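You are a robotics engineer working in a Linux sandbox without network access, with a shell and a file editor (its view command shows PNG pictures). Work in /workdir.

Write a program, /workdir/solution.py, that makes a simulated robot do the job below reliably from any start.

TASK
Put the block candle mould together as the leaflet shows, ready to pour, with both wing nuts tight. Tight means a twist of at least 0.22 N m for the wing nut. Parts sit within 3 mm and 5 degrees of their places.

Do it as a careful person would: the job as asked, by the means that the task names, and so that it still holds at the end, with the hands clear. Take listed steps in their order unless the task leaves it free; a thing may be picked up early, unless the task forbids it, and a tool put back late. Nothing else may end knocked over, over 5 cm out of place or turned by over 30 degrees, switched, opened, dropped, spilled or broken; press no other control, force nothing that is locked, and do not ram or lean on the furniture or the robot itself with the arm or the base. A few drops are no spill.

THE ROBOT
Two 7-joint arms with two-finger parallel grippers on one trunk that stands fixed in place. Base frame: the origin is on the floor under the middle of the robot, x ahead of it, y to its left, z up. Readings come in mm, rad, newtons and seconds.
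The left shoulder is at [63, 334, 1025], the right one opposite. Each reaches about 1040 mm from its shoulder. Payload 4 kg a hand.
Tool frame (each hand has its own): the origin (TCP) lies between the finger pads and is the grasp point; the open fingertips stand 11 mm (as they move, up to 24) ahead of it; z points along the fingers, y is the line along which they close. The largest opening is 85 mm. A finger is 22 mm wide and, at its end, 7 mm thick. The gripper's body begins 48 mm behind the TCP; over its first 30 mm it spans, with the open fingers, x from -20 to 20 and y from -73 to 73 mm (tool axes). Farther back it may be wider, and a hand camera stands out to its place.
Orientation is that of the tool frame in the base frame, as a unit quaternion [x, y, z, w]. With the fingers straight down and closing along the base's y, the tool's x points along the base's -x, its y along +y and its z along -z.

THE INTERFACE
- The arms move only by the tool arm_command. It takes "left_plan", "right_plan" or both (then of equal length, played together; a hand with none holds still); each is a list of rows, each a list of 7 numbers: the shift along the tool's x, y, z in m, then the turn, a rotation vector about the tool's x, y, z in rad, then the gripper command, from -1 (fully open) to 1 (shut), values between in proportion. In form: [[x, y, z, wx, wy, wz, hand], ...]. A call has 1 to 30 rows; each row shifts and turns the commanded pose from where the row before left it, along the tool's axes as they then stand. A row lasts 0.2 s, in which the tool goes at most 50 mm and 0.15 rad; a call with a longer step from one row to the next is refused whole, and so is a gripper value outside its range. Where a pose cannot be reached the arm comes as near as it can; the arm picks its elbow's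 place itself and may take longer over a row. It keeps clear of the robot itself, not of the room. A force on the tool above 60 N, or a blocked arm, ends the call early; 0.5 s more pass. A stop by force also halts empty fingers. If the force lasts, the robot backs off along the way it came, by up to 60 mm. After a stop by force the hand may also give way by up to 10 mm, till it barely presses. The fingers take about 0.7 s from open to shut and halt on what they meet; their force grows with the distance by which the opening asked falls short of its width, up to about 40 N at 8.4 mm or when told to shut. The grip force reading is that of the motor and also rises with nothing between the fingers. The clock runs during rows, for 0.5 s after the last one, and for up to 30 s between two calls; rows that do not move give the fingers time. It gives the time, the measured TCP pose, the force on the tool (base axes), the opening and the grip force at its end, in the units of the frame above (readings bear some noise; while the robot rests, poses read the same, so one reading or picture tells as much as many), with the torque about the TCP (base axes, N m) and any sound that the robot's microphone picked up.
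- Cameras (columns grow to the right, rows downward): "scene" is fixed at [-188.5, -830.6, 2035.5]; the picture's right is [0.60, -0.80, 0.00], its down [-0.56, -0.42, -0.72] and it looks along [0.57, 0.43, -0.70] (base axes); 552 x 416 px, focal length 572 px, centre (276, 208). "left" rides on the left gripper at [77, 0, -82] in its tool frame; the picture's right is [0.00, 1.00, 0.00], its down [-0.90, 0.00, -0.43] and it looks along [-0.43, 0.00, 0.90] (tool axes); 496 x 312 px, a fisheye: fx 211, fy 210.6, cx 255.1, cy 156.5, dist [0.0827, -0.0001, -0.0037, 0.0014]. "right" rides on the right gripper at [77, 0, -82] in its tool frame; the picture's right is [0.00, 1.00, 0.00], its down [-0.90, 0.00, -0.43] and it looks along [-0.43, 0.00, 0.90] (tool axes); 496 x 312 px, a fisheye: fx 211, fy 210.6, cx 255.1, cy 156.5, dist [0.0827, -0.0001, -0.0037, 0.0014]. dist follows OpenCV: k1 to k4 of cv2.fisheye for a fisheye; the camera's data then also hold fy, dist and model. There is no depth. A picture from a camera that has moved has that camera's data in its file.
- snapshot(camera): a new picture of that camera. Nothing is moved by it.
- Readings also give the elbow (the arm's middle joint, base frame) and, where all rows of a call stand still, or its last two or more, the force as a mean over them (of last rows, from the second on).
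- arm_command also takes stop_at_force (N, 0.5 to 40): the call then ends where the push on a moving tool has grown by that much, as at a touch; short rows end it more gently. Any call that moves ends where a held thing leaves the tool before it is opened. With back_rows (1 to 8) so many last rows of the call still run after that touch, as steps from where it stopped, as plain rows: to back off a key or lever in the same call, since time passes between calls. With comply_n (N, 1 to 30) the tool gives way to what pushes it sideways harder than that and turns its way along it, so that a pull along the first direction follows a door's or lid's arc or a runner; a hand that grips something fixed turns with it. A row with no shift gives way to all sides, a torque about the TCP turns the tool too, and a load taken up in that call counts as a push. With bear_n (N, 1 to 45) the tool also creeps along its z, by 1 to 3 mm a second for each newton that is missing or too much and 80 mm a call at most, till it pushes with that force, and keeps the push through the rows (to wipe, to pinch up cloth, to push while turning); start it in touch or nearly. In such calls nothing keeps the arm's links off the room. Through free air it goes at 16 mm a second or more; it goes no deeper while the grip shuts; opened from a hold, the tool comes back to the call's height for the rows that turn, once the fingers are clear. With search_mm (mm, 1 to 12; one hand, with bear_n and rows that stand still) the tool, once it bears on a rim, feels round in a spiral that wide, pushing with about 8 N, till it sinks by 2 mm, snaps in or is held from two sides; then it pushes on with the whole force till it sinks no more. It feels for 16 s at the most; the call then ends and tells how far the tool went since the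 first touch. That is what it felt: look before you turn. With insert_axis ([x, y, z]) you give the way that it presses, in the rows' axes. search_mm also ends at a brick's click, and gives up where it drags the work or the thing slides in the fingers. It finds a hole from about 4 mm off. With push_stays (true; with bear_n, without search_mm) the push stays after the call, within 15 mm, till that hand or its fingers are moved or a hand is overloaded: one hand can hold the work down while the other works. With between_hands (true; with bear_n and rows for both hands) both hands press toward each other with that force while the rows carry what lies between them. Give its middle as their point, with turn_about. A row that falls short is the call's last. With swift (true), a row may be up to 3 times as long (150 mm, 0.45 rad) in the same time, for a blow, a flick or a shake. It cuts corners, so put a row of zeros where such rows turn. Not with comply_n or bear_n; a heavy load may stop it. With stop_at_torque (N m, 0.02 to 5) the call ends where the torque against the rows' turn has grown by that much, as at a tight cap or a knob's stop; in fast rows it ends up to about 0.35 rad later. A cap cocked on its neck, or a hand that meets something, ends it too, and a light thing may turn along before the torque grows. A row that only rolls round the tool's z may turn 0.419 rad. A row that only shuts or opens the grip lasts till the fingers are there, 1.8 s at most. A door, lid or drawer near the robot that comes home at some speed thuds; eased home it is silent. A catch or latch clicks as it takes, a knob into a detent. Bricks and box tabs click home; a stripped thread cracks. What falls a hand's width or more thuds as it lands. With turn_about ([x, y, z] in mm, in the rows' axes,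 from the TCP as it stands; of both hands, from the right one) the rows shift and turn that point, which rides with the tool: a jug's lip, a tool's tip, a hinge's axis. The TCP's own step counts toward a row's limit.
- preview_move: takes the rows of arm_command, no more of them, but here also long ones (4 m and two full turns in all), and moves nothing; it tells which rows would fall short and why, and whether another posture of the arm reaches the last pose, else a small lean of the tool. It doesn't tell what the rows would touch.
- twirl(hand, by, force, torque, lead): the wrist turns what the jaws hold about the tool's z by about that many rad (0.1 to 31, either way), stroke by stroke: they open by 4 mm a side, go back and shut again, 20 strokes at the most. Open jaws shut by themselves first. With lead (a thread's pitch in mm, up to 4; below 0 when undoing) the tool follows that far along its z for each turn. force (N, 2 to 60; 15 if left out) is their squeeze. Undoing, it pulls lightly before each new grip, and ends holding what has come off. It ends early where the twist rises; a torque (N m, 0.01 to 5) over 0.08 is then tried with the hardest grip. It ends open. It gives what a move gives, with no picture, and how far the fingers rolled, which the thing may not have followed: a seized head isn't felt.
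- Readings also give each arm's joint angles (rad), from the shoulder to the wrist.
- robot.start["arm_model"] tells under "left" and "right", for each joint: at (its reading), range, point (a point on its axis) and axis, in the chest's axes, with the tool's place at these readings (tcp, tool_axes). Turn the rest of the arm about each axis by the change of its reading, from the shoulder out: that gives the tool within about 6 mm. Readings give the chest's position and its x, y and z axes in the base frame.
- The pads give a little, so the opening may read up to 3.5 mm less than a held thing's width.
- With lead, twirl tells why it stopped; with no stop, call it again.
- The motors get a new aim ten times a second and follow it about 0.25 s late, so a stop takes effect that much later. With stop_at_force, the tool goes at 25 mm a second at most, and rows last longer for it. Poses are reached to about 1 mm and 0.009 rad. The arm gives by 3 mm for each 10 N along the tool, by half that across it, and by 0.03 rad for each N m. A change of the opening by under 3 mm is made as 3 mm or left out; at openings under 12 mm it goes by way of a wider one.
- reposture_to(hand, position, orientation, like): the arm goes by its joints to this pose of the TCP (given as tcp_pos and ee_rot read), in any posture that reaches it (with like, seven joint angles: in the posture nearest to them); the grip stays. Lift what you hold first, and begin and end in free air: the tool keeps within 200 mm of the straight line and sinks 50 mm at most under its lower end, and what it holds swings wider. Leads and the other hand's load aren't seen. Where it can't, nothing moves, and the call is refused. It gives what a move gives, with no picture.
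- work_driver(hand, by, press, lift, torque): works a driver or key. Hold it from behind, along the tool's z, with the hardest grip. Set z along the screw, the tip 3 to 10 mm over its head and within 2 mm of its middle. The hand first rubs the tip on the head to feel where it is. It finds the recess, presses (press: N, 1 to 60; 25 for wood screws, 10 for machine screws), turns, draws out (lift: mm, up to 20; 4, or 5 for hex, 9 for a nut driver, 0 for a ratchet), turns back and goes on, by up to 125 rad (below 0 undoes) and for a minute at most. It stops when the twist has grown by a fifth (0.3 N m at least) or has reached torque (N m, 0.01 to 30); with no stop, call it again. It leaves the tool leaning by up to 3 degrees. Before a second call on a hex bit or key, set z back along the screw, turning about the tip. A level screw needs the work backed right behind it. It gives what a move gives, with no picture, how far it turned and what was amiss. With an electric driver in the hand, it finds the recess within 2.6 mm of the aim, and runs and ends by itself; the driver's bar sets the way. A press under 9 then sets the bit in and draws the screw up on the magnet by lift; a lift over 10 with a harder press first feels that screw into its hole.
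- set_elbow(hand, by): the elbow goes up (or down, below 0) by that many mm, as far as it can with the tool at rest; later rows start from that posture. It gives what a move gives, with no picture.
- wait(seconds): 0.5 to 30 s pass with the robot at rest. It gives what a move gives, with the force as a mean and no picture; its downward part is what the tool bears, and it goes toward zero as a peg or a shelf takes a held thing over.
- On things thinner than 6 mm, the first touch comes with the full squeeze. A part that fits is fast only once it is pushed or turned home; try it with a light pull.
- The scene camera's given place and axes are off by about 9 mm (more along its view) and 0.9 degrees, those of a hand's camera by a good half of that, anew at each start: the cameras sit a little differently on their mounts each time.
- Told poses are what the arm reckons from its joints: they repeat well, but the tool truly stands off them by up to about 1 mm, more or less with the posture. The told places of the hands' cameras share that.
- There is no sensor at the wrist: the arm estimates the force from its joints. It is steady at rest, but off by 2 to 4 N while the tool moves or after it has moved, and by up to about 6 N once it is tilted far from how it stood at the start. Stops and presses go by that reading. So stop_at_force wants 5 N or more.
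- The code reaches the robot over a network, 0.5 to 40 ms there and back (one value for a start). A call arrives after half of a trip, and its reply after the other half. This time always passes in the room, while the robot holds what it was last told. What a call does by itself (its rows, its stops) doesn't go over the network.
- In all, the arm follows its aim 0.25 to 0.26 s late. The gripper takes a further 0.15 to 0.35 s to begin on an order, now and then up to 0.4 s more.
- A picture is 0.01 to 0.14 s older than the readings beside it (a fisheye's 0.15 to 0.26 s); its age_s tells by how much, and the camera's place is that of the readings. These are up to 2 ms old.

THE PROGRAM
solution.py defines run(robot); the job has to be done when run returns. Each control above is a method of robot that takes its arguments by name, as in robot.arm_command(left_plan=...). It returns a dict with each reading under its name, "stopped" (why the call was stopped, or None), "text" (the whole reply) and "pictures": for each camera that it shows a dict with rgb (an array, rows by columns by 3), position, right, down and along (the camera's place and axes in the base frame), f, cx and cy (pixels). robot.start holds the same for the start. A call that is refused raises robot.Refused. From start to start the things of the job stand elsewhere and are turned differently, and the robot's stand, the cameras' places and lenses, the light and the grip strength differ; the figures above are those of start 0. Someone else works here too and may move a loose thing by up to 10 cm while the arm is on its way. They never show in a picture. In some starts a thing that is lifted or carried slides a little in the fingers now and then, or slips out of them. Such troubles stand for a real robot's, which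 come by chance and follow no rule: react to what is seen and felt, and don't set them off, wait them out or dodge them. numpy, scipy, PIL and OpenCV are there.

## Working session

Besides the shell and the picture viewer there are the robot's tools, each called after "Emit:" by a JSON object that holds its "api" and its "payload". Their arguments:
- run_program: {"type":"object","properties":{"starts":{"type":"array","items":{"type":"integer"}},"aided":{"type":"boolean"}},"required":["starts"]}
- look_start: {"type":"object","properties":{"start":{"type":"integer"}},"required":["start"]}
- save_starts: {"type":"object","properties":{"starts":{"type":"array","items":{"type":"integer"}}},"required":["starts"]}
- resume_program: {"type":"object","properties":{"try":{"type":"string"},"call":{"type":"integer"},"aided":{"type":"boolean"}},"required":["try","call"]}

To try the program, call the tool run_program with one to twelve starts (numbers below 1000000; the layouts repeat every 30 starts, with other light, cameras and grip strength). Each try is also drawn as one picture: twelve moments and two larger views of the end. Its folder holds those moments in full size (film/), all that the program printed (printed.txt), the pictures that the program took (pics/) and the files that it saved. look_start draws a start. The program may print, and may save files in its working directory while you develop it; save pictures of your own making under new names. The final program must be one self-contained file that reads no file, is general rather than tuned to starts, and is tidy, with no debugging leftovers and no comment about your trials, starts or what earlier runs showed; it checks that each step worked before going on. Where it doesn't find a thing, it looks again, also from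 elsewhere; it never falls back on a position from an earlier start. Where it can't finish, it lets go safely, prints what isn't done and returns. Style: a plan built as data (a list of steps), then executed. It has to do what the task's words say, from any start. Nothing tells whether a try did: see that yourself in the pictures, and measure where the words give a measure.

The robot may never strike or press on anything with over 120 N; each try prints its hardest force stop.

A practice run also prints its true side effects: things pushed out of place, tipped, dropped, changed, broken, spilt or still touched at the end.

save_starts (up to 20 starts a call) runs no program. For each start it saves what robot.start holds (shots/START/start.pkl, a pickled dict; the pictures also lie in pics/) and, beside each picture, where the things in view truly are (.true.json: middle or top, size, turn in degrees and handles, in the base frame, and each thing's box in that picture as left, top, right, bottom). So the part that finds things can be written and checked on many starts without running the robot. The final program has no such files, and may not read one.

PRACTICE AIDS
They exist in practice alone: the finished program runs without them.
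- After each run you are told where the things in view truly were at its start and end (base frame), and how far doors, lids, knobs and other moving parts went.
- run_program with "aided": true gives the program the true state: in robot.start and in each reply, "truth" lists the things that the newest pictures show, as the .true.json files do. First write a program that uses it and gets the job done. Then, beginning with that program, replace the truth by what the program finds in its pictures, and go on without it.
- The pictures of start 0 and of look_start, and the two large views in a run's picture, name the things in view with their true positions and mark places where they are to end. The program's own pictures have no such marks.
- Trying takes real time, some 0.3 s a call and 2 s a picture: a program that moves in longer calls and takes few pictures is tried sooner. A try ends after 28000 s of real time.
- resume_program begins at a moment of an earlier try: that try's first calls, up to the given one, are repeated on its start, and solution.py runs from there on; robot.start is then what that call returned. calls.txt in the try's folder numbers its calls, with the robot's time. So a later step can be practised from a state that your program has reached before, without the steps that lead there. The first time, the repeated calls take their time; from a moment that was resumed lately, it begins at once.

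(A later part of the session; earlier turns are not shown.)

```bash
cd /workdir && cat src/c_vision.py
```

```text
# ------------------------------------------------------------------------ vision

CAMERA = frame(77, 0, -82) @ twist([0, 0, 0, 0, -25.5, 0]) @ frame(yaw=90)
CAMERA_PLAY = (6, 6, 6, 0.6, 0.6, 0.6)
ARM_PLAY = 0.35
UPRIGHT = (10, 10, 0, 0, 0, 10)
LEVELS = (0, 8, 16)  # heights of the flat things on which a part may come to stand
NUDGES = twist([(x, y, 0, 0, 0, turn) for x, y, turn in product(range(-3, 4), range(-3, 4), range(-6, 7, 2))])
CONFIRMED = 0.42     # least share of a part's edges that must show where its model has them, ...
LIKELY = 0.5         # ... that share where nothing was known of its pose, ...
SURE = 0.64          # ... and the share at which a search goes no further


def fingertip(opening):
    """How far the fingertips stand ahead of the TCP."""
    return np.sqrt(57.5 ** 2 - (opening / 2 - 5.7) ** 2) - 33


def finger_boxes(opening):
    half, tip = opening / 2, fingertip(opening)
    rows = ((11, half, half + 7, tip - 38, tip), (11, half + 7, half + 13.5, tip - 44, tip - 6),
            (19.5, half + 1, half + 33, tip - 50, tip - 44), (19.5, half - 5, half + 33, tip - 57, tip - 50),
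            (19.5, 0.55 * half + 3, half + 38, -58, tip - 57), (19.5, 0, 22, -58, -49), (19.5, 0, 71, -92, -58))
    return np.array([box(-x, x, k * y0, k * y1, z0, z1) for x, y0, y1, z0, z1 in rows for k in (1, -1)])


@dataclass(frozen=True)
class Slide:
    """A way in which a held part may have moved between the pads."""
    play: tuple              # left to the fit, as in Vision.fit
    sinkings: tuple = (0,)   # mm, and ...
    rolls: tuple = (0,)      # ... degrees about the tool's x ...
    pitches: tuple = (0,)    # ... and y, that are tried first
    credit: float = 1        # how readily it is believed


FIRM = Slide((1, 0.7, 0.5, 0.03, 0.03, 0.1))
SUNK = Slide((1, 0.7, 1, 0.03, 0.3, 0.1), np.arange(-5, 9.1, 0.5), credit=0.9)
TURNED = Slide((1.5, 0.7, 1.5, 0.3, 2, 0.5), range(-5, 10), pitches=range(-16, 17), credit=0.75)
SWUNG = Slide((0.7, 0.5, 1, 1, 1, 0.1), rolls=np.arange(-2, 2.1, 0.5), pitches=np.arange(-10, 10.1, 0.5), credit=0.85)


@dataclass(eq=False)
class Part:
    name: str
    shape: Shape
    grips: tuple = ()
    slides: tuple = ()                     # the first may happen at any time, the others on the way
    level: float = 0                       # height over the table at which it is kept
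    lift: float = 5                        # how far it must go straight up when it is taken
    soft: bool = False
    stands: bool = True                    # it can stand on its own foot ...
    reversible: bool = False               # ... and is the same upside down
    pose: Optional[np.ndarray] = None      # in the base frame; in the tool frame while it is held
    held: bool = False

    def __post_init__(self):
        self.free_shape = self.shape

    def leans(self):
        return self.pose is not None and tilt(self.pose) > 1

    def middle(self, pose):
        """The pivot, for Vision.fit, at the part's middle that has the axes of the base frame."""
        return np.linalg.inv(pose) @ frame(*apply(pose, [self.shape.middle])[0])

    def gripped(self, grip):
        """Its shape in a grip: a soft part shrinks along the line on which the fingers close."""
        if not self.soft:
            return self.shape
        axis = int(grip.yaws[0] == 0)
        scale = np.ones(6)
        scale[axis] = grip.width / np.ptp(self.shape.solids[..., axis])
        return replace(self.shape, edges=self.shape.edges * scale, solids=self.shape.solids * scale[:3])


class View:
    """A picture of the hand camera, with the tool's pose and opening when it was taken."""

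    def __init__(self, picture, tool, opening):
        self.lens = {key: picture[key] for key in ("f", "fy", "cx", "cy", "dist")}
        self.image = np.asarray(picture["rgb"], np.float32)
        self.tool, self.fingers = tool, finger_boxes(opening)
        smooth = blurred(self.image, 0.7)
        across, down = (cv2.Sobel(smooth, -1, k, 1 - k, scale=1 / 8) for k in (1, 0))
        self.slopes = np.dstack([(across * across).sum(2), 2 * (across * down).sum(2), (down * down).sum(2)])

    def project(self, points):
        """Pixels of points that are given in the camera's frame."""
        lens, radius = self.lens, np.hypot(points[..., 0], points[..., 1]) + 1e-9
        angle = np.arctan2(radius, points[..., 2]).clip(0, 1.5)
        bent = angle * np.polyval([*lens["dist"][::-1], 1], angle * angle) / radius
        return np.stack([lens["cx"] + lens["f"] * bent * points[..., 0],
                         lens["cy"] + lens["fy"] * bent * points[..., 1]], -1)

    def covers(self, pixels):
        middle = np.array([self.lens["cx"], self.lens["cy"]])
        return ((pixels > 3) & (pixels < np.array(self.image.shape[1::-1]) - 4)).all(-1) & (
            np.linalg.norm(pixels - middle, axis=-1) < 1.05 * self.lens["f"])

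    def silhouette(self, pose, solid):
        """Which pixels lie on or next to a box that has some pose in the camera's frame."""
        points, mask = apply(pose, skin([solid], 20)), np.zeros(self.image.shape[:2], np.uint8)
        points = points[points[:, 2] > 0.2 * np.linalg.norm(points, axis=1)]
        if len(points):
            cv2.fillConvexPoly(mask, cv2.convexHull(np.int32(self.project(points))), 1)
        return cv2.dilate(mask, np.ones((5, 5))) > 0

    def normals(self, points, directions):
        along = self.project(points + 0.1 * directions) - self.project(points)
        length = np.linalg.norm(along, axis=-1, keepdims=True) + 1e-12
        return along[..., ::-1] * (-1, 1) / length, length[..., 0] * 10

    def nearest_edges(self, pixels, normals, span):
        """Offset along each normal to the likeliest edge within span pixels, and its strength."""
        steps = np.arange(-span - 1, span + 1.01, 0.25)
        probes = pixels[:, None] + steps[:, None] * normals[:, None]
        profile = sum(sample(self.image, probes + k * normals[:, None, ::-1] * (-1, 1), cv2.INTER_CUBIC)
                      for k in (-1, 0, 1)) / 3
        slope, steps = np.linalg.norm(profile[:, 4:] - profile[:, :-4], axis=2), steps[3:-3]
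        before, here, after = slope[:, :-2], slope[:, 1:-1], slope[:, 2:]
        merit = np.sqrt(here) * (here >= before) * (here >= after) * np.exp(-(steps / span) ** 2)
        best = np.arange(len(pixels)), merit.argmax(1)
        bend = np.minimum(before[best] - 2 * here[best] + after[best], -1e-6)
        offset = steps[best[1]] + np.clip(0.125 * (before[best] - after[best]) / bend, -0.2, 0.2)
        return offset, here[best] * (merit[best] > 0)


def blurred(image, radius):
    return cv2.GaussianBlur(np.float32(image), (0, 0), radius)


def sample(image, pixels, mode=cv2.INTER_LINEAR):
    return cv2.remap(image, pixels.astype(np.float32), None, mode, borderMode=cv2.BORDER_REPLICATE)


class Vision:
    """Finds parts in views, and learns how the camera truly sits on the hand."""

    def __init__(self, parts):
        self.parts, self.mount, self.chance = parts, CAMERA, np.random.default_rng(0)

    def standing(self, but=None):
        return [part for part in self.parts if part is not but and part.pose is not None and not part.held]

    def room(self, points, but=None):
        """Least distance from some points to the parts that stand about."""
        return min((distance(apply(np.linalg.inv(part.pose), points), part.shape.solids)
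                    for part in self.standing(but)), default=np.inf)

    def is_free(self, part, pose):
        return self.room(apply(pose, part.shape.solids.mean(1)), but=part) > 0

    def from_camera(self, view, part, pose):
        return np.linalg.inv(self.mount if part.held else view.tool @ self.mount) @ pose

    def pixels(self, view, part, pose, points):
        return view.project(apply(self.from_camera(view, part, pose), points[:, :3]))

    def in_sight(self, view, part, pose, points):
        """Which of a part's points are hidden by neither the fingers nor any part."""
        seen = self.from_camera(view, part, pose)
        points = apply(seen, points[:, :3])
        clear = view.covers(view.project(points))
        screens = [(np.linalg.inv(self.mount), view.fingers), (seen, part.shape.solids)]
        screens += [(self.from_camera(view, other, other.pose), other.shape.solids)
                    for other in self.parts if other is not part and other.pose is not None]
        for place, solids in screens:
            back = np.linalg.inv(place)
            clear[clear] = ~screened(apply(back, points[clear]), back[:3, 3], solids)
        return clear

    def visible_edges(self, view, part, pose):
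        """Points on the edges that show in a view, with the edges' normals in the picture."""
        seen = self.from_camera(view, part, pose)
        edges = part.shape.outline(np.linalg.inv(seen)[:3, 3])
        points = apply(seen, edges[:, :3])
        normals, stretch = view.normals(points, edges[:, 3:] @ seen[:3, :3].T)
        keep = self.in_sight(view, part, pose, edges) & (stretch * np.linalg.norm(points, axis=1) > 0.2 * view.lens["f"])
        return edges[keep, :3], normals[keep]

    def painted(self, view, part):
        """How strongly each pixel has the part's colour.  Brass is told from other yellow things by their places."""
        colour = part.shape.paint(*view.image.transpose(2, 0, 1)).clip(0)
        for other in self.standing(part):
            if other.shape.paint is part.shape.paint is yellow:
                rim = np.vstack([other.shape.outside[:, :3] - (0, 0, depth) for depth in (0, 14)])
                cv2.fillConvexPoly(colour, cv2.convexHull(np.int32(self.pixels(view, other, other.pose, rim))), 0)
        return colour

    def plan_map(self, part, views, grid, height):
        """The part's colour as the views show it on a level plane; a view counts most where it looks straight down."""
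        points = np.dstack([grid, np.full(grid.shape[:2], height)])
        total, weights = 0, 0
        for view in views:
            camera = view.tool @ self.mount
            seen = apply(np.linalg.inv(camera), points)
            pixels = view.project(seen)
            weight = view.covers(pixels) * ((camera[2, 3] - height) / np.linalg.norm(seen, axis=2)) ** 4
            total, weights = total + weight * sample(self.painted(view, part), pixels), weights + weight
        return np.float32(total / np.where(weights > 0.01, weights, np.nan))

    def guesses(self, part, views, area, level, count=6):
        """Free upright poses within an area (x0, x1, y0, y1) at which the part's colour pattern shows best."""
        shape, cell = part.shape, part.shape.cell
        marks = np.vstack([shape.inside, shape.outside])[:, :3]
        signs = np.r_[[1 / len(shape.inside)] * len(shape.inside), [-1 / len(shape.outside)] * len(shape.outside)]
        radius = np.hypot(*marks.T[:2]).max()
        rim, apart = int(radius / cell) + 2, int(max(5, radius / cell / 6))
        rows, columns = int((area[1] - area[0]) / cell), int((area[3] - area[2]) / cell)
        grid = (np.dstack(np.mgrid[-rim:rows + rim, -rim:columns + rim]) * cell + (area[0], area[2]))
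        heights = np.round(marks[:, 2] / 4) * 4
        maps = {z: self.plan_map(part, views, grid, TABLE + level + z) for z in set(heights)}
        best, best_yaw = np.full((rows, columns), -1, np.float32), np.zeros((rows, columns))
        for yaw in np.arange(0, shape.period, min(8, np.degrees(1.5 * cell / radius))):
            score = np.zeros_like(best)
            shifts = np.round(apply(frame(yaw=yaw), marks)[:, :2] / cell).astype(int) + rim
            for (i, j), z, sign in zip(shifts, heights, signs):
                score = cv2.scaleAdd(maps[z][i:i + rows, j:j + columns], sign, score)
            best_yaw[score > best] = yaw
            best = np.fmax(best, score)
        found = []
        while len(found) < count and best.max() > 0.7 * shape.contrast:
            i, j = np.unravel_index(best.argmax(), best.shape)
            pose = frame(area[0] + i * cell, area[2] + j * cell, TABLE + level, best_yaw[i, j])
            best[max(i - apart, 0):i + apart + 1, max(j - apart, 0):j + apart + 1] = -1
            if self.is_free(part, pose):
                found.append(pose)
        return found

    def sweep(self, part, views, pose, poses):
        """Of some poses near one, that which puts the part's edges on those in the pictures."""
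        total = np.zeros(len(poses))
        for view in views:
            points, normals = self.visible_edges(view, part, pose)
            if len(points):
                slopes = sample(view.slopes, self.pixels(view, part, poses, points))
                x, y = normals.T
                strength = np.sqrt((slopes * np.stack([x * x, x * y, y * y], 1)).sum(2).clip(0))
                total += (strength / (strength + 12)).sum(1)
        return poses[total.argmax()] if total.any() else pose

    def fit(self, part, views, pose, play, spans=(2.5, 1.5, 1.5), prior=None, pivot=np.eye(4), calibrate=False):
        """Least-squares fit of the part's edges.  play tells how far the part may be expected to
        have shifted and turned from the prior, at the pivot.  To calibrate, the camera's mount is fitted too."""
        prior = pose if prior is None else prior
        spread = np.r_[play, np.multiply(CAMERA_PLAY, calibrate), [ARM_PLAY * (len(views) > 1)] * 3 * len(views)]
        stiffness = 1 / np.maximum(spread, 1e-4) ** 2
        for span in spans:
            rows = [self.misfits(part, view, pose, span, pivot, k, len(views)) for k, view in enumerate(views)]
            slopes, errors, trust = (np.concatenate(column) for column in zip(*rows))
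            drift = np.r_[difference(prior @ pivot, pose @ pivot), difference(CAMERA, self.mount) * calibrate,
                          np.zeros(3 * len(views))]
            step = np.zeros(len(spread))
            for _ in range(8):
                weight = 4 * trust / (1 + ((errors - slopes @ step) / (0.25 * span)) ** 2)
                step = np.linalg.solve(slopes.T @ (weight[:, None] * slopes) + np.diag(stiffness),
                                       slopes.T @ (weight * errors) - stiffness * drift)
            pose = pose @ pivot @ twist(step[:6]) @ np.linalg.inv(pivot)
            if calibrate:
                self.mount = self.mount @ twist(step[6:12])
        return pose

    def misfits(self, part, view, pose, span, pivot=np.eye(4), index=0, count=1):
        """For each edge point: how its pixel moves with the unknowns, how far off it is, and its weight."""
        points, normals = self.visible_edges(view, part, pose)
        slopes = np.zeros((len(points), 12 + 3 * count))
        if not len(points):
            return slopes, np.zeros(0), np.zeros(0)
        seen = self.from_camera(view, part, pose)
        placed = apply(seen, points)
        pixels = view.project(placed)
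        errors, strength = view.nearest_edges(pixels, normals, span)
        pull = np.stack([((view.project(placed + 0.01 * e) - pixels) * normals).sum(1) * 100 for e in np.eye(3)], 1)
        own, lever = pull @ (seen @ pivot)[:3, :3], apply(np.linalg.inv(pivot), points)
        slopes[:, :12] = np.hstack([own, np.radians(np.cross(lever, own)), -pull, np.radians(np.cross(pull, placed))])
        slopes[:, 12 + 3 * index:15 + 3 * index] = pull
        return slopes, errors, np.clip((strength - 4) / 20, 0, 1)

    def hits(self, part, views, pose):
        """For each visible edge point, how well the pictures confirm it."""
        rows = [self.misfits(part, view, pose, 1.5) for view in views]
        return np.concatenate([(np.abs(errors) < 0.8) * np.minimum(2 * trust, 1) for _, errors, trust in rows])

    def match(self, part, views, pose):
        """Share of the part's visible edges that the pictures confirm; 0 if too few are visible."""
        hits = self.hits(part, views, pose)
        return hits.mean() if len(hits) >= 12 else 0.0

    def support(self, part, views, pose):
        """How many more of the part's edge points the pictures confirm than they would by chance."""
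        return max((self.hits(part, views, pose) - 1 / 3).sum(), 0)

    def colour(self, part, views, pose):
        """Mean paint on the part less that beside it, as a multiple of the least that is expected."""
        means = []
        for marks in (part.shape.inside, part.shape.outside):
            values = []
            for view in views:
                pixels = self.pixels(view, part, pose, marks)
                values.extend(sample(self.painted(view, part), pixels[None])[0][view.covers(pixels)])
            means.append(np.mean(values) if values else 0.0)
        return (means[0] - means[1]) / part.shape.contrast

    def calibrate(self, part, close, wide):
        """Fit a part and the camera's mount together, from several starts; tell whether all the views then agree."""
        mount, options = self.mount, []
        for shift in [(0, 0, 0), *product((-5, 5), (-5, 5), (-7, 7))]:
            self.mount = mount @ frame(*shift)
            pose = frame(*(wide[0].tool @ (self.mount - mount))[:2, 3]) @ part.pose
            pose = self.fit(part, close, pose, UPRIGHT, (8, 6, 4, 3, 2), calibrate=True)
            options.append((self.match(part, close, pose), pose, self.mount))
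        _, pose, self.mount = max(options, key=lambda option: option[0])
        part.pose = self.fit(part, close + wide, pose, UPRIGHT, (3, 2, 1.5, 1.5), calibrate=True)
        return min(self.match(part, views, part.pose) for views in [wide, *zip(close)]) > CONFIRMED

    def refined(self, part, views, pose):
        """A pose made exact, in the same stance, in the two views nearest to it; and how sure it is (0 if not at all)."""
        views = sorted(views, key=lambda view: np.hypot(*(view.tool @ self.mount - pose)[:2, 3]))[:2]
        pivot = part.middle(pose)
        pose = self.sweep(part, views, pose, pose @ pivot @ NUDGES @ np.linalg.inv(pivot))
        pose = self.fit(part, views, pose, UPRIGHT, pivot=pivot)
        match, colour = self.match(part, views, pose), self.colour(part, views, pose) if tilt(pose) < 1 else 1
        return pose, match * colour * (match > CONFIRMED and colour > 0.7)

    def surest(self, part, views, poses):
        """The surest of some poses, made exact; None if the pictures confirm none of them."""
        pose, merit = max((self.refined(part, views, pose) for pose in poses), key=lambda pair: pair[1],
                          default=(None, 0))
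        return pose if merit else None

    def find(self, part, views, area):
        """Set the pose of a part that is as it was, or stands upright within an area; tell whether it was found."""
        level = part.level if part.pose is None else part.pose[2, 3] - TABLE
        poses = [] if part.leans() else self.guesses(part, views, area, level)
        pose = self.surest(part, views, poses + ([] if part.pose is None else [part.pose]))
        if pose is None:
            return False
        if not part.leans():
            turn = heading(pose) - (-90 if part.pose is None else heading(part.pose))
            pose = pose @ frame(yaw=wrapped(turn, part.shape.period) - turn)
            if part.shape.period == 360:
                pose = max((pose @ frame(yaw=yaw) for yaw in (0, 90, 180, 270)),
                           key=lambda turned: self.match(part, views, turned))
        part.pose = pose
        return True


class Search:
    """The search, in some views, for a part that may lie in any stance."""

    def __init__(self, vision, part, views):
        self.vision, self.part, self.views = vision, part, views
        self.cameras = [np.linalg.inv(view.tool @ vision.mount) for view in views]
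        self.colours, self.edges = zip(*(self.evidence(view) for view in views))
        filling = part.shape.filling(60, vision.chance)
        self.centre = frame(*(filling.min(0) + filling.max(0)) / 2)
        self.filling = filling - self.centre[:3, 3]
        self.outline = vision.chance.permutation(part.shape.outline((200, 0, 50)))[:80, :3] - self.centre[:3, 3]
        self.radius = np.sqrt((self.filling ** 2).sum(1).mean())

    def evidence(self, view):
        """How much each pixel stands out by the part's colour, and by lying on an edge; 0 where that can't tell."""
        vision, scale = self.vision, max(2 * self.part.shape.contrast, 0.15)
        free = view.covers(np.dstack(np.indices(view.image.shape[:2])[::-1]))
        for solid in view.fingers[:10]:
            free &= ~view.silhouette(np.linalg.inv(vision.mount), solid)
        paint, bare, known = vision.painted(view, self.part), free.copy(), np.zeros(free.shape, np.float32)
        for other in vision.standing(self.part):
            for solid in other.shape.solids[[tint in (None, self.part.shape.paint) for tint in other.shape.tints]]:
                mask = free & view.silhouette(vision.from_camera(view, other, other.pose), solid)
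                if mask.any():
                    known[mask], bare[mask] = known[mask].clip(np.percentile(paint[mask], 75)), False
        table = blurred(paint * bare, 25) / (blurred(bare, 25) + 1e-3)
        colour = np.tanh((paint - np.maximum(table, known)) / scale - 0.5)
        alike = ((known - np.median(paint[bare])) / (2 * scale)).clip(0, 1)
        edge = 1 - 12 / (12 + np.sqrt(view.slopes[..., 0] + view.slopes[..., 2]))
        return np.maximum(colour, colour * (1 - alike)) * free, (edge - blurred(edge, 5)) * free

    def spots(self, area, count):
        """The free points over an area at which the views agree most on the part's colour."""
        grid = np.mgrid[area[0]:area[1]:4, area[2]:area[3]:4, TABLE + 5:TABLE + 150:5]
        points = grid.reshape(3, len(grid[0]), -1).transpose(1, 2, 0)
        scores = sum(np.sqrt(sample(blurred(colour.clip(0), 0.6 * self.radius), view.project(apply(camera, points))))
                     for view, camera, colour in zip(self.views, self.cameras, self.colours))
        found = []
        for _ in range(10 * count):
            point = points[np.unravel_index(scores.argmax(), scores.shape)]
            taken = self.vision.room(point[None], but=self.part) < 3
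            scores[np.linalg.norm(points - point, axis=2) < self.radius * (2 - taken) + 10] = 0
            found += [] if taken else [point]
            if len(found) == count:
                break
        return found

    def leads(self, area):
        """Points that are worth a closer look: where the part seems to stand upright, and where its colour shows."""
        vision, part = self.vision, self.part
        pose = vision.surest(part, self.views, vision.guesses(part, self.views, area, part.level))
        return ([] if pose is None else [(pose @ self.centre)[:3, 3]]) + self.spots(area, 3)

    def scores(self, poses, blur):
        """How well some poses of the part's centre fill the coloured pixels and lie on edges."""
        total = 0
        for view, camera, colour, edge in zip(self.views, self.cameras, self.colours, self.edges):
            seen = camera @ poses.reshape(-1, 4, 4)
            pixels = view.project(apply(seen, self.filling))
            spread = pixels - pixels.mean(1, keepdims=True)
            size = np.sqrt(np.linalg.det(spread.transpose(0, 2, 1) @ spread)) / len(self.filling)
            size *= (np.linalg.norm(seen[:, :3, 3], axis=1) / view.lens["f"] / self.radius) ** 2
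            total += 3 * size * sample(blurred(colour, blur), pixels).mean(1)
            total += 2 * sample(blurred(edge, blur), view.project(apply(seen, self.outline))).mean(1)
        return total.reshape(poses.shape[:-2])

    def jitters(self, count, spread):
        return twist(np.vstack([np.zeros(6), self.vision.chance.normal(0, spread, (count, 6)) * (3, 3, 3, 8, 8, 8)]))

    def stances(self, spot):
        """The likeliest poses of the centre near a spot: the best of many at random, all unlike, then bettered."""
        chance, period = self.vision.chance, self.part.shape.period
        turns = Rotation.from_quat(chance.normal(size=(6000, 4))).as_rotvec(degrees=True)
        poses = twist(np.hstack([chance.normal(spot, 0.2 * self.radius, (6000, 3)), turns]))
        scores, kept = self.scores(poses, 1.5), []
        for _ in range(16):
            kept.append(poses[scores.argmax()])
            along, _, up = (poses[:, :3, :3] * kept[-1][:3, :3]).sum(1).T
            scores[(up > 0.87) & ((period == ROUND) | ((along if period == 360 else abs(along)) > 0.8))] = -np.inf
        kept = np.array(kept)
        for spread, blur in ((1, 1.5), (0.7, 1.2), (0.5, 1), (0.35, 0.8), (0.2, 0.6)):
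            poses = kept[:, None] @ self.jitters(200, spread)
            kept = poses[np.arange(len(kept)), self.scores(poses, blur).argmax(1)]
        return kept

    def fitted(self, centre):
        """The part's exact pose near one of its centre, and its merit."""
        vision, part, views, back = self.vision, self.part, self.views, np.linalg.inv(self.centre)
        pose = centre @ back
        for spread in (0.5, 0.25):
            pose = vision.sweep(part, views, pose, pose @ self.centre @ self.jitters(400, spread) @ back)
        pose = vision.fit(part, views, pose, (5, 5, 5, 10, 10, 10), pivot=self.centre)
        score = max(self.scores(pose @ self.centre, 0.6), 0.3)
        return pose, score * vision.support(part, views, pose) * vision.is_free(part, pose)

    def rested(self, pose):
        """The pose in its plainest form: exactly upright if it nearly is, and not rolled if the part is round."""
        shape = self.part.shape
        if self.part.reversible and tilt(pose) > 90:
            pose = pose @ frame(*shape.middle) @ twist([0, 0, 0, 180, 0, 0]) @ frame(*-shape.middle)
        if shape.period == ROUND:
            pose = pose @ frame(yaw=np.degrees(np.arctan2(pose[2, 1], pose[2, 0])))
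        upright = straightened(pose, shape.middle)
        upright[2, 3] = TABLE + min((self.part.level, *LEVELS), key=lambda z: abs(TABLE + z - upright[2, 3]))
        if shape.shift(pose, upright) < 4:
            return self.vision.fit(self.part, self.views, upright, UPRIGHT)
        return pose

    def best(self, area):
        """The part's likeliest pose within an area, and the share of its edges that the pictures confirm."""
        vision, part = self.vision, self.part
        starts = [pose for spot in self.spots(area, 2) for pose in self.stances(spot)]
        starts = sorted(starts, key=lambda pose: -self.scores(pose, 0.6))[:12]
        starts += [pose @ self.centre for pose in vision.guesses(part, self.views, area, part.level, 2)]
        pose, merit = max(map(self.fitted, starts), key=lambda pair: pair[1], default=(None, 0))
        return (self.rested(pose), vision.match(part, self.views, pose)) if merit else (None, 0)
```

```bash
cd /workdir && cat src/d_arm.py src/e_grips.py
```

```text
# --------------------------------------------------------------------------- arm

OPEN = 85.0
SHOULDER = np.array([60.0, -330.0, 1025.0])
UPPER_ARM, FOREARM = 420.7, 314.4
WRIST = 309.5        # from the wrist to the TCP
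BEND = 113.0         # how far the wrist may bend, a little short of its stop
REACH = 724.0        # from the shoulder to the wrist, a little short of a straight arm
NEAR = 340.0         # least level distance between the two, lest the arm has to swing round
SWING = 125.0        # how far the camera's side may be turned from facing away from the shoulder
CRUISE = 155.0       # height over the table at which the hand and its load pass over the parts
ELBOW_UP = [0, 0.5, 0, 1, 0, 1.6, 0]
HAND = skin([box(-57, -33, -23, 23, -123, -82), box(36, 75, -15, 15, -127, -101), box(61, 104, -25, 25, -119, -80),
             box(-38, 38, -38, 38, -131, -100), box(-48, 73, -48, 48, -220, -128), box(-48, 48, -48, 48, -340, -220)], 9)


def hand_points(opening):
    fingers = finger_boxes(opening)
    return np.vstack([skin(fingers[:4], 4), skin(fingers[4:], 8), HAND])


def bearing(pose):
    """Direction from the shoulder to a pose."""
    return np.degrees(np.arctan2(*(pose[:3, 3] - SHOULDER)[1::-1]))


def tool_yaw(tool):
    return np.degrees(np.arctan2(tool[0, 1], -tool[1, 1]))


def within_reach(tool):
    """The pose, shifted level towards or away from the shoulder as far as the arm demands."""
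    x, y, z = (tool @ (0, 0, -WRIST, 1))[:3] - SHOULDER
    excess = 1 - np.clip(np.hypot(x, y), NEAR, np.sqrt(max(REACH ** 2 - z ** 2, NEAR ** 2))) / np.hypot(x, y)
    return frame(-excess * x, -excess * y) @ tool


def wrist_bend(tool):
    """The angle between the forearm and the fingers when the elbow is up."""
    x, y, z = (tool @ (0, 0, -WRIST, 1))[:3] - SHOULDER
    level, span = np.hypot(x, y), np.linalg.norm((x, y, z))
    slope = np.arctan2(z, level) - np.arccos(min((span ** 2 + FOREARM ** 2 - UPPER_ARM ** 2) / (2 * span * FOREARM), 1))
    return np.degrees(np.arccos(tool[:3, 2] @ (x / level * np.cos(slope), y / level * np.cos(slope), np.sin(slope))))


def reachable(tool):
    """The hand is within reach, comes from above with its fingers level, and is neither turned nor bent too far."""
    return (tool[2, 2] < -0.48 and abs(tool[2, 1]) < 0.45 and abs(wrapped(tool_yaw(tool) - bearing(tool))) <= SWING
            and offset(within_reach(tool), tool) < 0.1 and wrist_bend(tool) < BEND)


def ascent(tool, points, cruise=CRUISE):
    """Poses that take the tool up until some points of its own are all at the cruising height."""
    rise = max(TABLE + cruise - apply(tool, points)[:, 2].min(), 0)
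    return [tool] + [within_reach(raised(tool, height)) for height in np.linspace(0, rise, int(rise / 12) + 2)[1:]]


def crossing(start, end):
    """Poses from one to another that never turn the camera's side to the robot."""
    turn = tool_yaw(end) - tool_yaw(start)
    rest = difference(frame(yaw=turn) @ start, end)[3:]
    poses = []
    for share in np.linspace(0, 1, int(max(offset(start, end) / 40, abs(turn) / 8)) + 2)[1:]:
        pose = frame(yaw=share * turn) @ start @ twist([0, 0, 0, *share * rest])
        pose[:3, 3] = start[:3, 3] + share * (end - start)[:3, 3]
        poses.append(within_reach(pose))
    return poses


class Arm:
    """One arm: its latest readings, and its moves."""

    def __init__(self, robot, side):
        self.robot, self.side, self.opening = robot, side, OPEN
        self.loaded = 0                        # the width of what is lifted, if anything is
        self.read(robot.start)

    def read(self, reply):
        self.tool = frame(*reply[f"{self.side}_tcp_pos"])
        self.tool[:3, :3] = Rotation.from_quat(reply[f"{self.side}_ee_rot"]).as_matrix()
        self.width, self.torque = reply[f"{self.side}_grip_width"], reply[f"{self.side}_ft_torque"][2]

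    def play(self, steps, **limits):
        """Run steps of the tool; tell whether one of the given limits ended them."""
        rows = [[*np.divide(step[:3], 1000).tolist(), *np.radians(step[3:]).tolist(), float(1 - 2 * self.opening / OPEN)]
                for step in steps]
        for first in range(0, len(rows), 30):
            reply = self.robot.arm_command(**{f"{self.side}_plan": rows[first:first + 30]}, **limits)
            self.read(reply)
            if "left the tool" in (reply["stopped"] or "") or self.width < min(self.loaded - 1.5, self.opening + 1):
                self.loaded = 0
                raise Slipped("the part slipped out of the fingers")
            if reply["stopped"]:
                if not limits:
                    raise Blocked(reply["stopped"])
                return True
        return False

    def move(self, *poses, stride=35, turn=8, **limits):
        """Go through some poses, by at most stride mm and turn degrees a row."""
        steps, loaded = [], self.loaded
        for start, end in zip((self.tool, *poses), poses):
            whole = difference(start, end)
            count = int(max(np.linalg.norm(whole[:3]) / stride, np.linalg.norm(whole[3:]) / turn)) + 1
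            marks = start @ twist(np.linspace(0, 1, count + 1)[:, None] * whole)
            steps += [difference(a, b) for a, b in zip(marks, marks[1:])]
        try:
            return self.play(steps, **limits)
        except Slipped:
            if loaded:
                raise
        # The fingers have only left something that they pressed on.
        nearest = np.argmin([offset(self.tool, pose) for pose in poses])
        return self.move(*poses[nearest:], stride=stride, turn=turn, **limits)

    def settle(self, goal, tolerance=0.3):
        """Go to a pose nearby, and take out what the arm falls short of it."""
        self.move(goal, stride=10)
        for _ in range(5):
            error = difference(self.tool, goal)
            if np.hypot(*(goal - self.tool)[:2, 3]) < tolerance and np.linalg.norm(error[3:]) < tolerance:
                break
            if offset(self.tool, goal) > 5:
                raise Blocked("the arm can't reach the part's place")
            self.play([0.7 * error, np.zeros(6)])

    def wiggle(self):
        """Bear down lightly and feel round in a small spiral, till what is held sinks."""
        self.play([np.zeros(6)] * 3, bear_n=8, search_mm=2, insert_axis=(-self.tool[2, :3]).tolist())

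    def grip(self, opening):
        opening = float(np.clip(opening, 0, OPEN))
        if opening != self.opening:
            self.opening = opening
            self.play([np.zeros(6)])

    def rest(self):
        self.read(self.robot.wait(seconds=0.5))

    def reposture(self, goal):
        """Go by the joints to a pose in free air, with the elbow high."""
        try:
            self.read(self.robot.reposture_to(hand=self.side, position=goal[:3, 3].tolist(), like=ELBOW_UP,
                                              orientation=Rotation.from_matrix(goal[:3, :3]).as_quat().tolist()))
        except self.robot.Refused as refusal:
            raise Blocked("the arm can't get where it has to go") from refusal

    def unfold(self, x, y):
        self.move(raised(self.tool, max(TABLE + 300 - self.tool[2, 3], 0)))
        self.reposture(frame(x, y, TABLE + 300) @ pointing(0, 0))

    def look(self):
        self.rest()
        return View(self.robot.snapshot(camera=self.side)["pictures"][self.side], self.tool, self.width)


# ------------------------------------------------------------------------- grips

@dataclass(frozen=True)
class Grip:
    """Two faces of a part on which the fingers can close."""
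    width: float             # between the faces, when they are gripped
    low: float               # how low the fingertips go ...
    top: float               # ... and where the faces end, over the part's foot
    leans: tuple             # how far the hand may lean, the best first
    yaws: tuple = (0,)       # where it may lean to; the fingers close across that
    at: tuple = (0, 0)       # the middle between the faces
    spare: float = 14        # how much wider the fingers open to take the part ...
    slack: float = 5         # ... and to let it go
    squeeze: float = 11      # how much narrower they are told to shut

    def pads(self, lean, depth):
        """The tool's pose about a point that is to lie between the pads, their lowest corner this far under it."""
        slope, side = np.tan(np.radians(abs(lean))) + 1e-9, -1 if lean < 0 else 1
        back = (min(22 * np.cos(np.radians(lean)), depth / slope) - depth * slope) / 2
        return frame(-side * back, 0, -depth) @ pointing(0, lean) @ frame(side * 11, 0, -fingertip(self.width))

    def tool(self, yaw, lean):
        """The tool's pose in the frame of the part as it stands upright."""
        return frame(*self.at, self.top, yaw) @ self.pads(lean, self.top - self.low)

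    def tool_from_above(self, pose, yaw, lean, depth):
        """The tool's pose in the frame of the part as it lies at some pose."""
        faces = frame(*self.at, (self.low + self.top) / 2, yaw)
        x, _, z = (pose @ faces)[2, :3]
        return faces @ twist([0, 0, 0, 0, np.degrees(np.arctan2(x, z)), 0]) @ self.pads(lean, depth)


@dataclass(frozen=True)
class Seat:
    """Where a part belongs on the mould."""
    places: tuple            # poses on the base; it may take any that is free
    lead: float              # how high over its place it first meets anything
    period: float = 180      # the turn after which it sits just as well
    aside: tuple = (0, 0)    # it waits this far to the side till it is aimed
    ledge: float = 0         # there it touches down at this height, to tell how far it has sunk in the fingers
    short: float = 0         # it is let go this far over its place ...
    snug: float = 4          # ... or up to this much higher, if it sticks ...
    finish: Optional[Callable] = None      # ... and this takes it the rest of the way
    drops: float = 0         # it drops this last bit by itself, so the fingers need no room there
    feel: float = 1.0        # spacing of the spots at which to feel for the way in
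    swings: bool = False     # the part swings in the fingers, so they go back to the middle once its tip is in
    wiggles: int = 0         # at how many steps on its way it may have to be worked down
    landmark: bool = False   # its colour marks the mould from then on


@dataclass
class Hold:
    """A way to take a part and put it somewhere."""
    part: Part
    grip: Grip
    turn: float              # under which of its symmetries the part is taken
    tool: np.ndarray         # in the frame of the part so turned
    place: Optional[np.ndarray] = None     # in the frame of the mould's base
    cost: float = 0


def turns(period):
    return np.arange(0, 360, max(period, 30))


def cramp(vision, hold, pose, spare, lift):
    """How short of room the hand is on its way down to a hold on the part at some pose, and up again."""
    part, tool = hold.part, pose @ hold.tool
    if not (reachable(tool) and reachable(raised(tool, lift))):
        return np.inf
    hand = hand_points(hold.grip.width + spare)
    elsewhere = None if np.allclose(pose, part.pose @ frame(yaw=hold.turn)) else part
    if apply(tool, hand)[:, 2].min() < TABLE + 0.4 or vision.room(apply(tool, hand), but=elsewhere) < 0.4:
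        return np.inf
    load = apply(np.linalg.inv(hold.tool), skin(part.shape.solids, 8)) if lift else hand[:1]
    room = np.inf
    for step in ascent(raised(tool, 4), np.vstack([hand, load])):
        room = min(room, vision.room(apply(step, hand), but=elsewhere))
        if np.hypot(*(step - tool)[:2, 3]) > 0.5:
            room = min(room, vision.room(apply(step, load), but=part) - 3)
        if room < 2 or wrist_bend(step) > BEND:
            return np.inf
    return 1.5 * max(0, 7 - room)


def awkwardness(tool):
    return abs(wrapped(tool_yaw(tool) - bearing(tool))) / 45 + 10 * abs(tool[2, 1])


def holds(part):
    """All the ways to take a part where it stands or lies."""
    for (rank, grip), turn in product(enumerate(part.grips), turns(part.shape.period)):
        pose = part.pose @ frame(yaw=turn)
        for yaw in grip.yaws:
            tools = [(order, grip.tool(yaw, lean)) for order, lean in enumerate(grip.leans)]
            if part.leans() and abs((pose @ frame(yaw=yaw))[2, 1]) < 0.4:
                tools += [(abs(lean) / 10 + order, grip.tool_from_above(pose, yaw, lean, depth))
                          for lean, (order, depth) in product(range(-40, 61, 10), enumerate((6, 4, 2.5, 1)))]
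            for cost, tool in tools:
                if reachable(pose @ tool):
                    cost += 4 * rank + 3 * (yaw % 30 > 0) + awkwardness(pose @ tool)
                    yield Hold(part, grip, turn, tool, cost=cost)


def best_hold(vision, parts, base, places, lift=5, short=0):
    """The easiest way, with room at both ends, to take one of the parts to one of the places; None if there is none."""
    best = None
    for hold in sorted((hold for part in parts for hold in holds(part)), key=lambda option: option.cost):
        if best and hold.cost >= best.cost:
            break
        ends = [place for place in places if reachable(raised(base @ place @ hold.tool, short))]
        if ends:
            hold.cost += cramp(vision, hold, hold.part.pose @ frame(yaw=hold.turn), hold.grip.spare, hold.part.lift)
        for place in ends:
            cost, least = hold.cost + awkwardness(base @ place @ hold.tool), best.cost if best else np.inf
            if cost < least:
                cost += cramp(vision, hold, raised(base @ place, short), hold.grip.slack, lift)
            if cost < least:
                best = replace(hold, place=place, cost=cost)
    return best


def ring_grips(x, y, height, **options):
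    leans = (40, 35, 45, 30, 50, 25, 20, 10, 0)
    return Grip(x, 1.5, height, leans, (90,), (0, -7), **options), Grip(y, 1.5, height, leans, **options)


def kit():
    """The parts, in the order in which they are looked for."""
    leans = (25, 30, 35, 40, 20, 45, 10, 0)
    pinches = [Grip(2.8, 72, 90, (10, 5, 15, 0), (90, 270), (21.6, 0), spare=12, slack=10)]
    pinches += [Grip(2.8, 79, 90, leans, (yaw, yaw + 180), at, spare=12, slack=10)
                for yaw, at in ((90, (21.6, 0)), (0, (10, 16.6)), (0, (10, -16.6)))]
    rods = [Grip(12, low, low + 14, (45, 50, 40, 55), tuple(range(0, 360, 15)), (x, 0), spare=10, slack=10)
            for low in (36, 58) for x in (-ROD, ROD)]
    backs = [Grip(36, 68, 84, (), (0, 180), (12, 0))]
    hub = Grip(14, 1.5, 10, (35, 30, 40, 25, 45, 20, 10, 0), (0, -12, 12), slack=8)
    wings = Grip(36, 14, 18, (), (90,))
    head, shaft = Grip(11, 100, 112.5, (5, 10, 15, 20, 25, 30, 35)), Grip(3, 58, 62, ())
    flat = (FIRM, SUNK, TURNED)
    return [
        Part("base", base_shape(), rods, lift=0),
        Part("leaflet", leaflet_shape()),
        Part("rack", rack_shape()),
        Part("seal", seal_shape(), ring_grips(54.5, 45, 11.6, spare=21, slack=13, squeeze=0), flat[:2], soft=True),
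        Part("wide band", band_shape(30.8, 25.8, blue), ring_grips(61.6, 51.6, 14), flat, reversible=True),
        Part("narrow band", band_shape(27.8, 22.8, yellow), ring_grips(55.6, 45.6, 14), flat, reversible=True),
        *(Part("half", half_shape(), pinches + backs, (FIRM, SUNK)) for _ in range(2)),
        Part("bridge", bridge_shape(), [Grip(24, 3, 10, (0, 10, 20), (0, 180), slack=8)], flat,
             level=16, lift=20, reversible=True),
        Part("funnel", funnel_shape(), [Grip(44.5, 54, 67, (20, 25, 30, 10, 35))], (FIRM,),
             level=30, lift=20, stands=False),
        Part("pin", pin_shape(), [head, shaft], (FIRM, SWUNG), level=12, lift=38, stands=False),
        *(Part("nut", nut_shape(), [hub, wings], flat, level=8, lift=20) for _ in range(2)),
    ]
```

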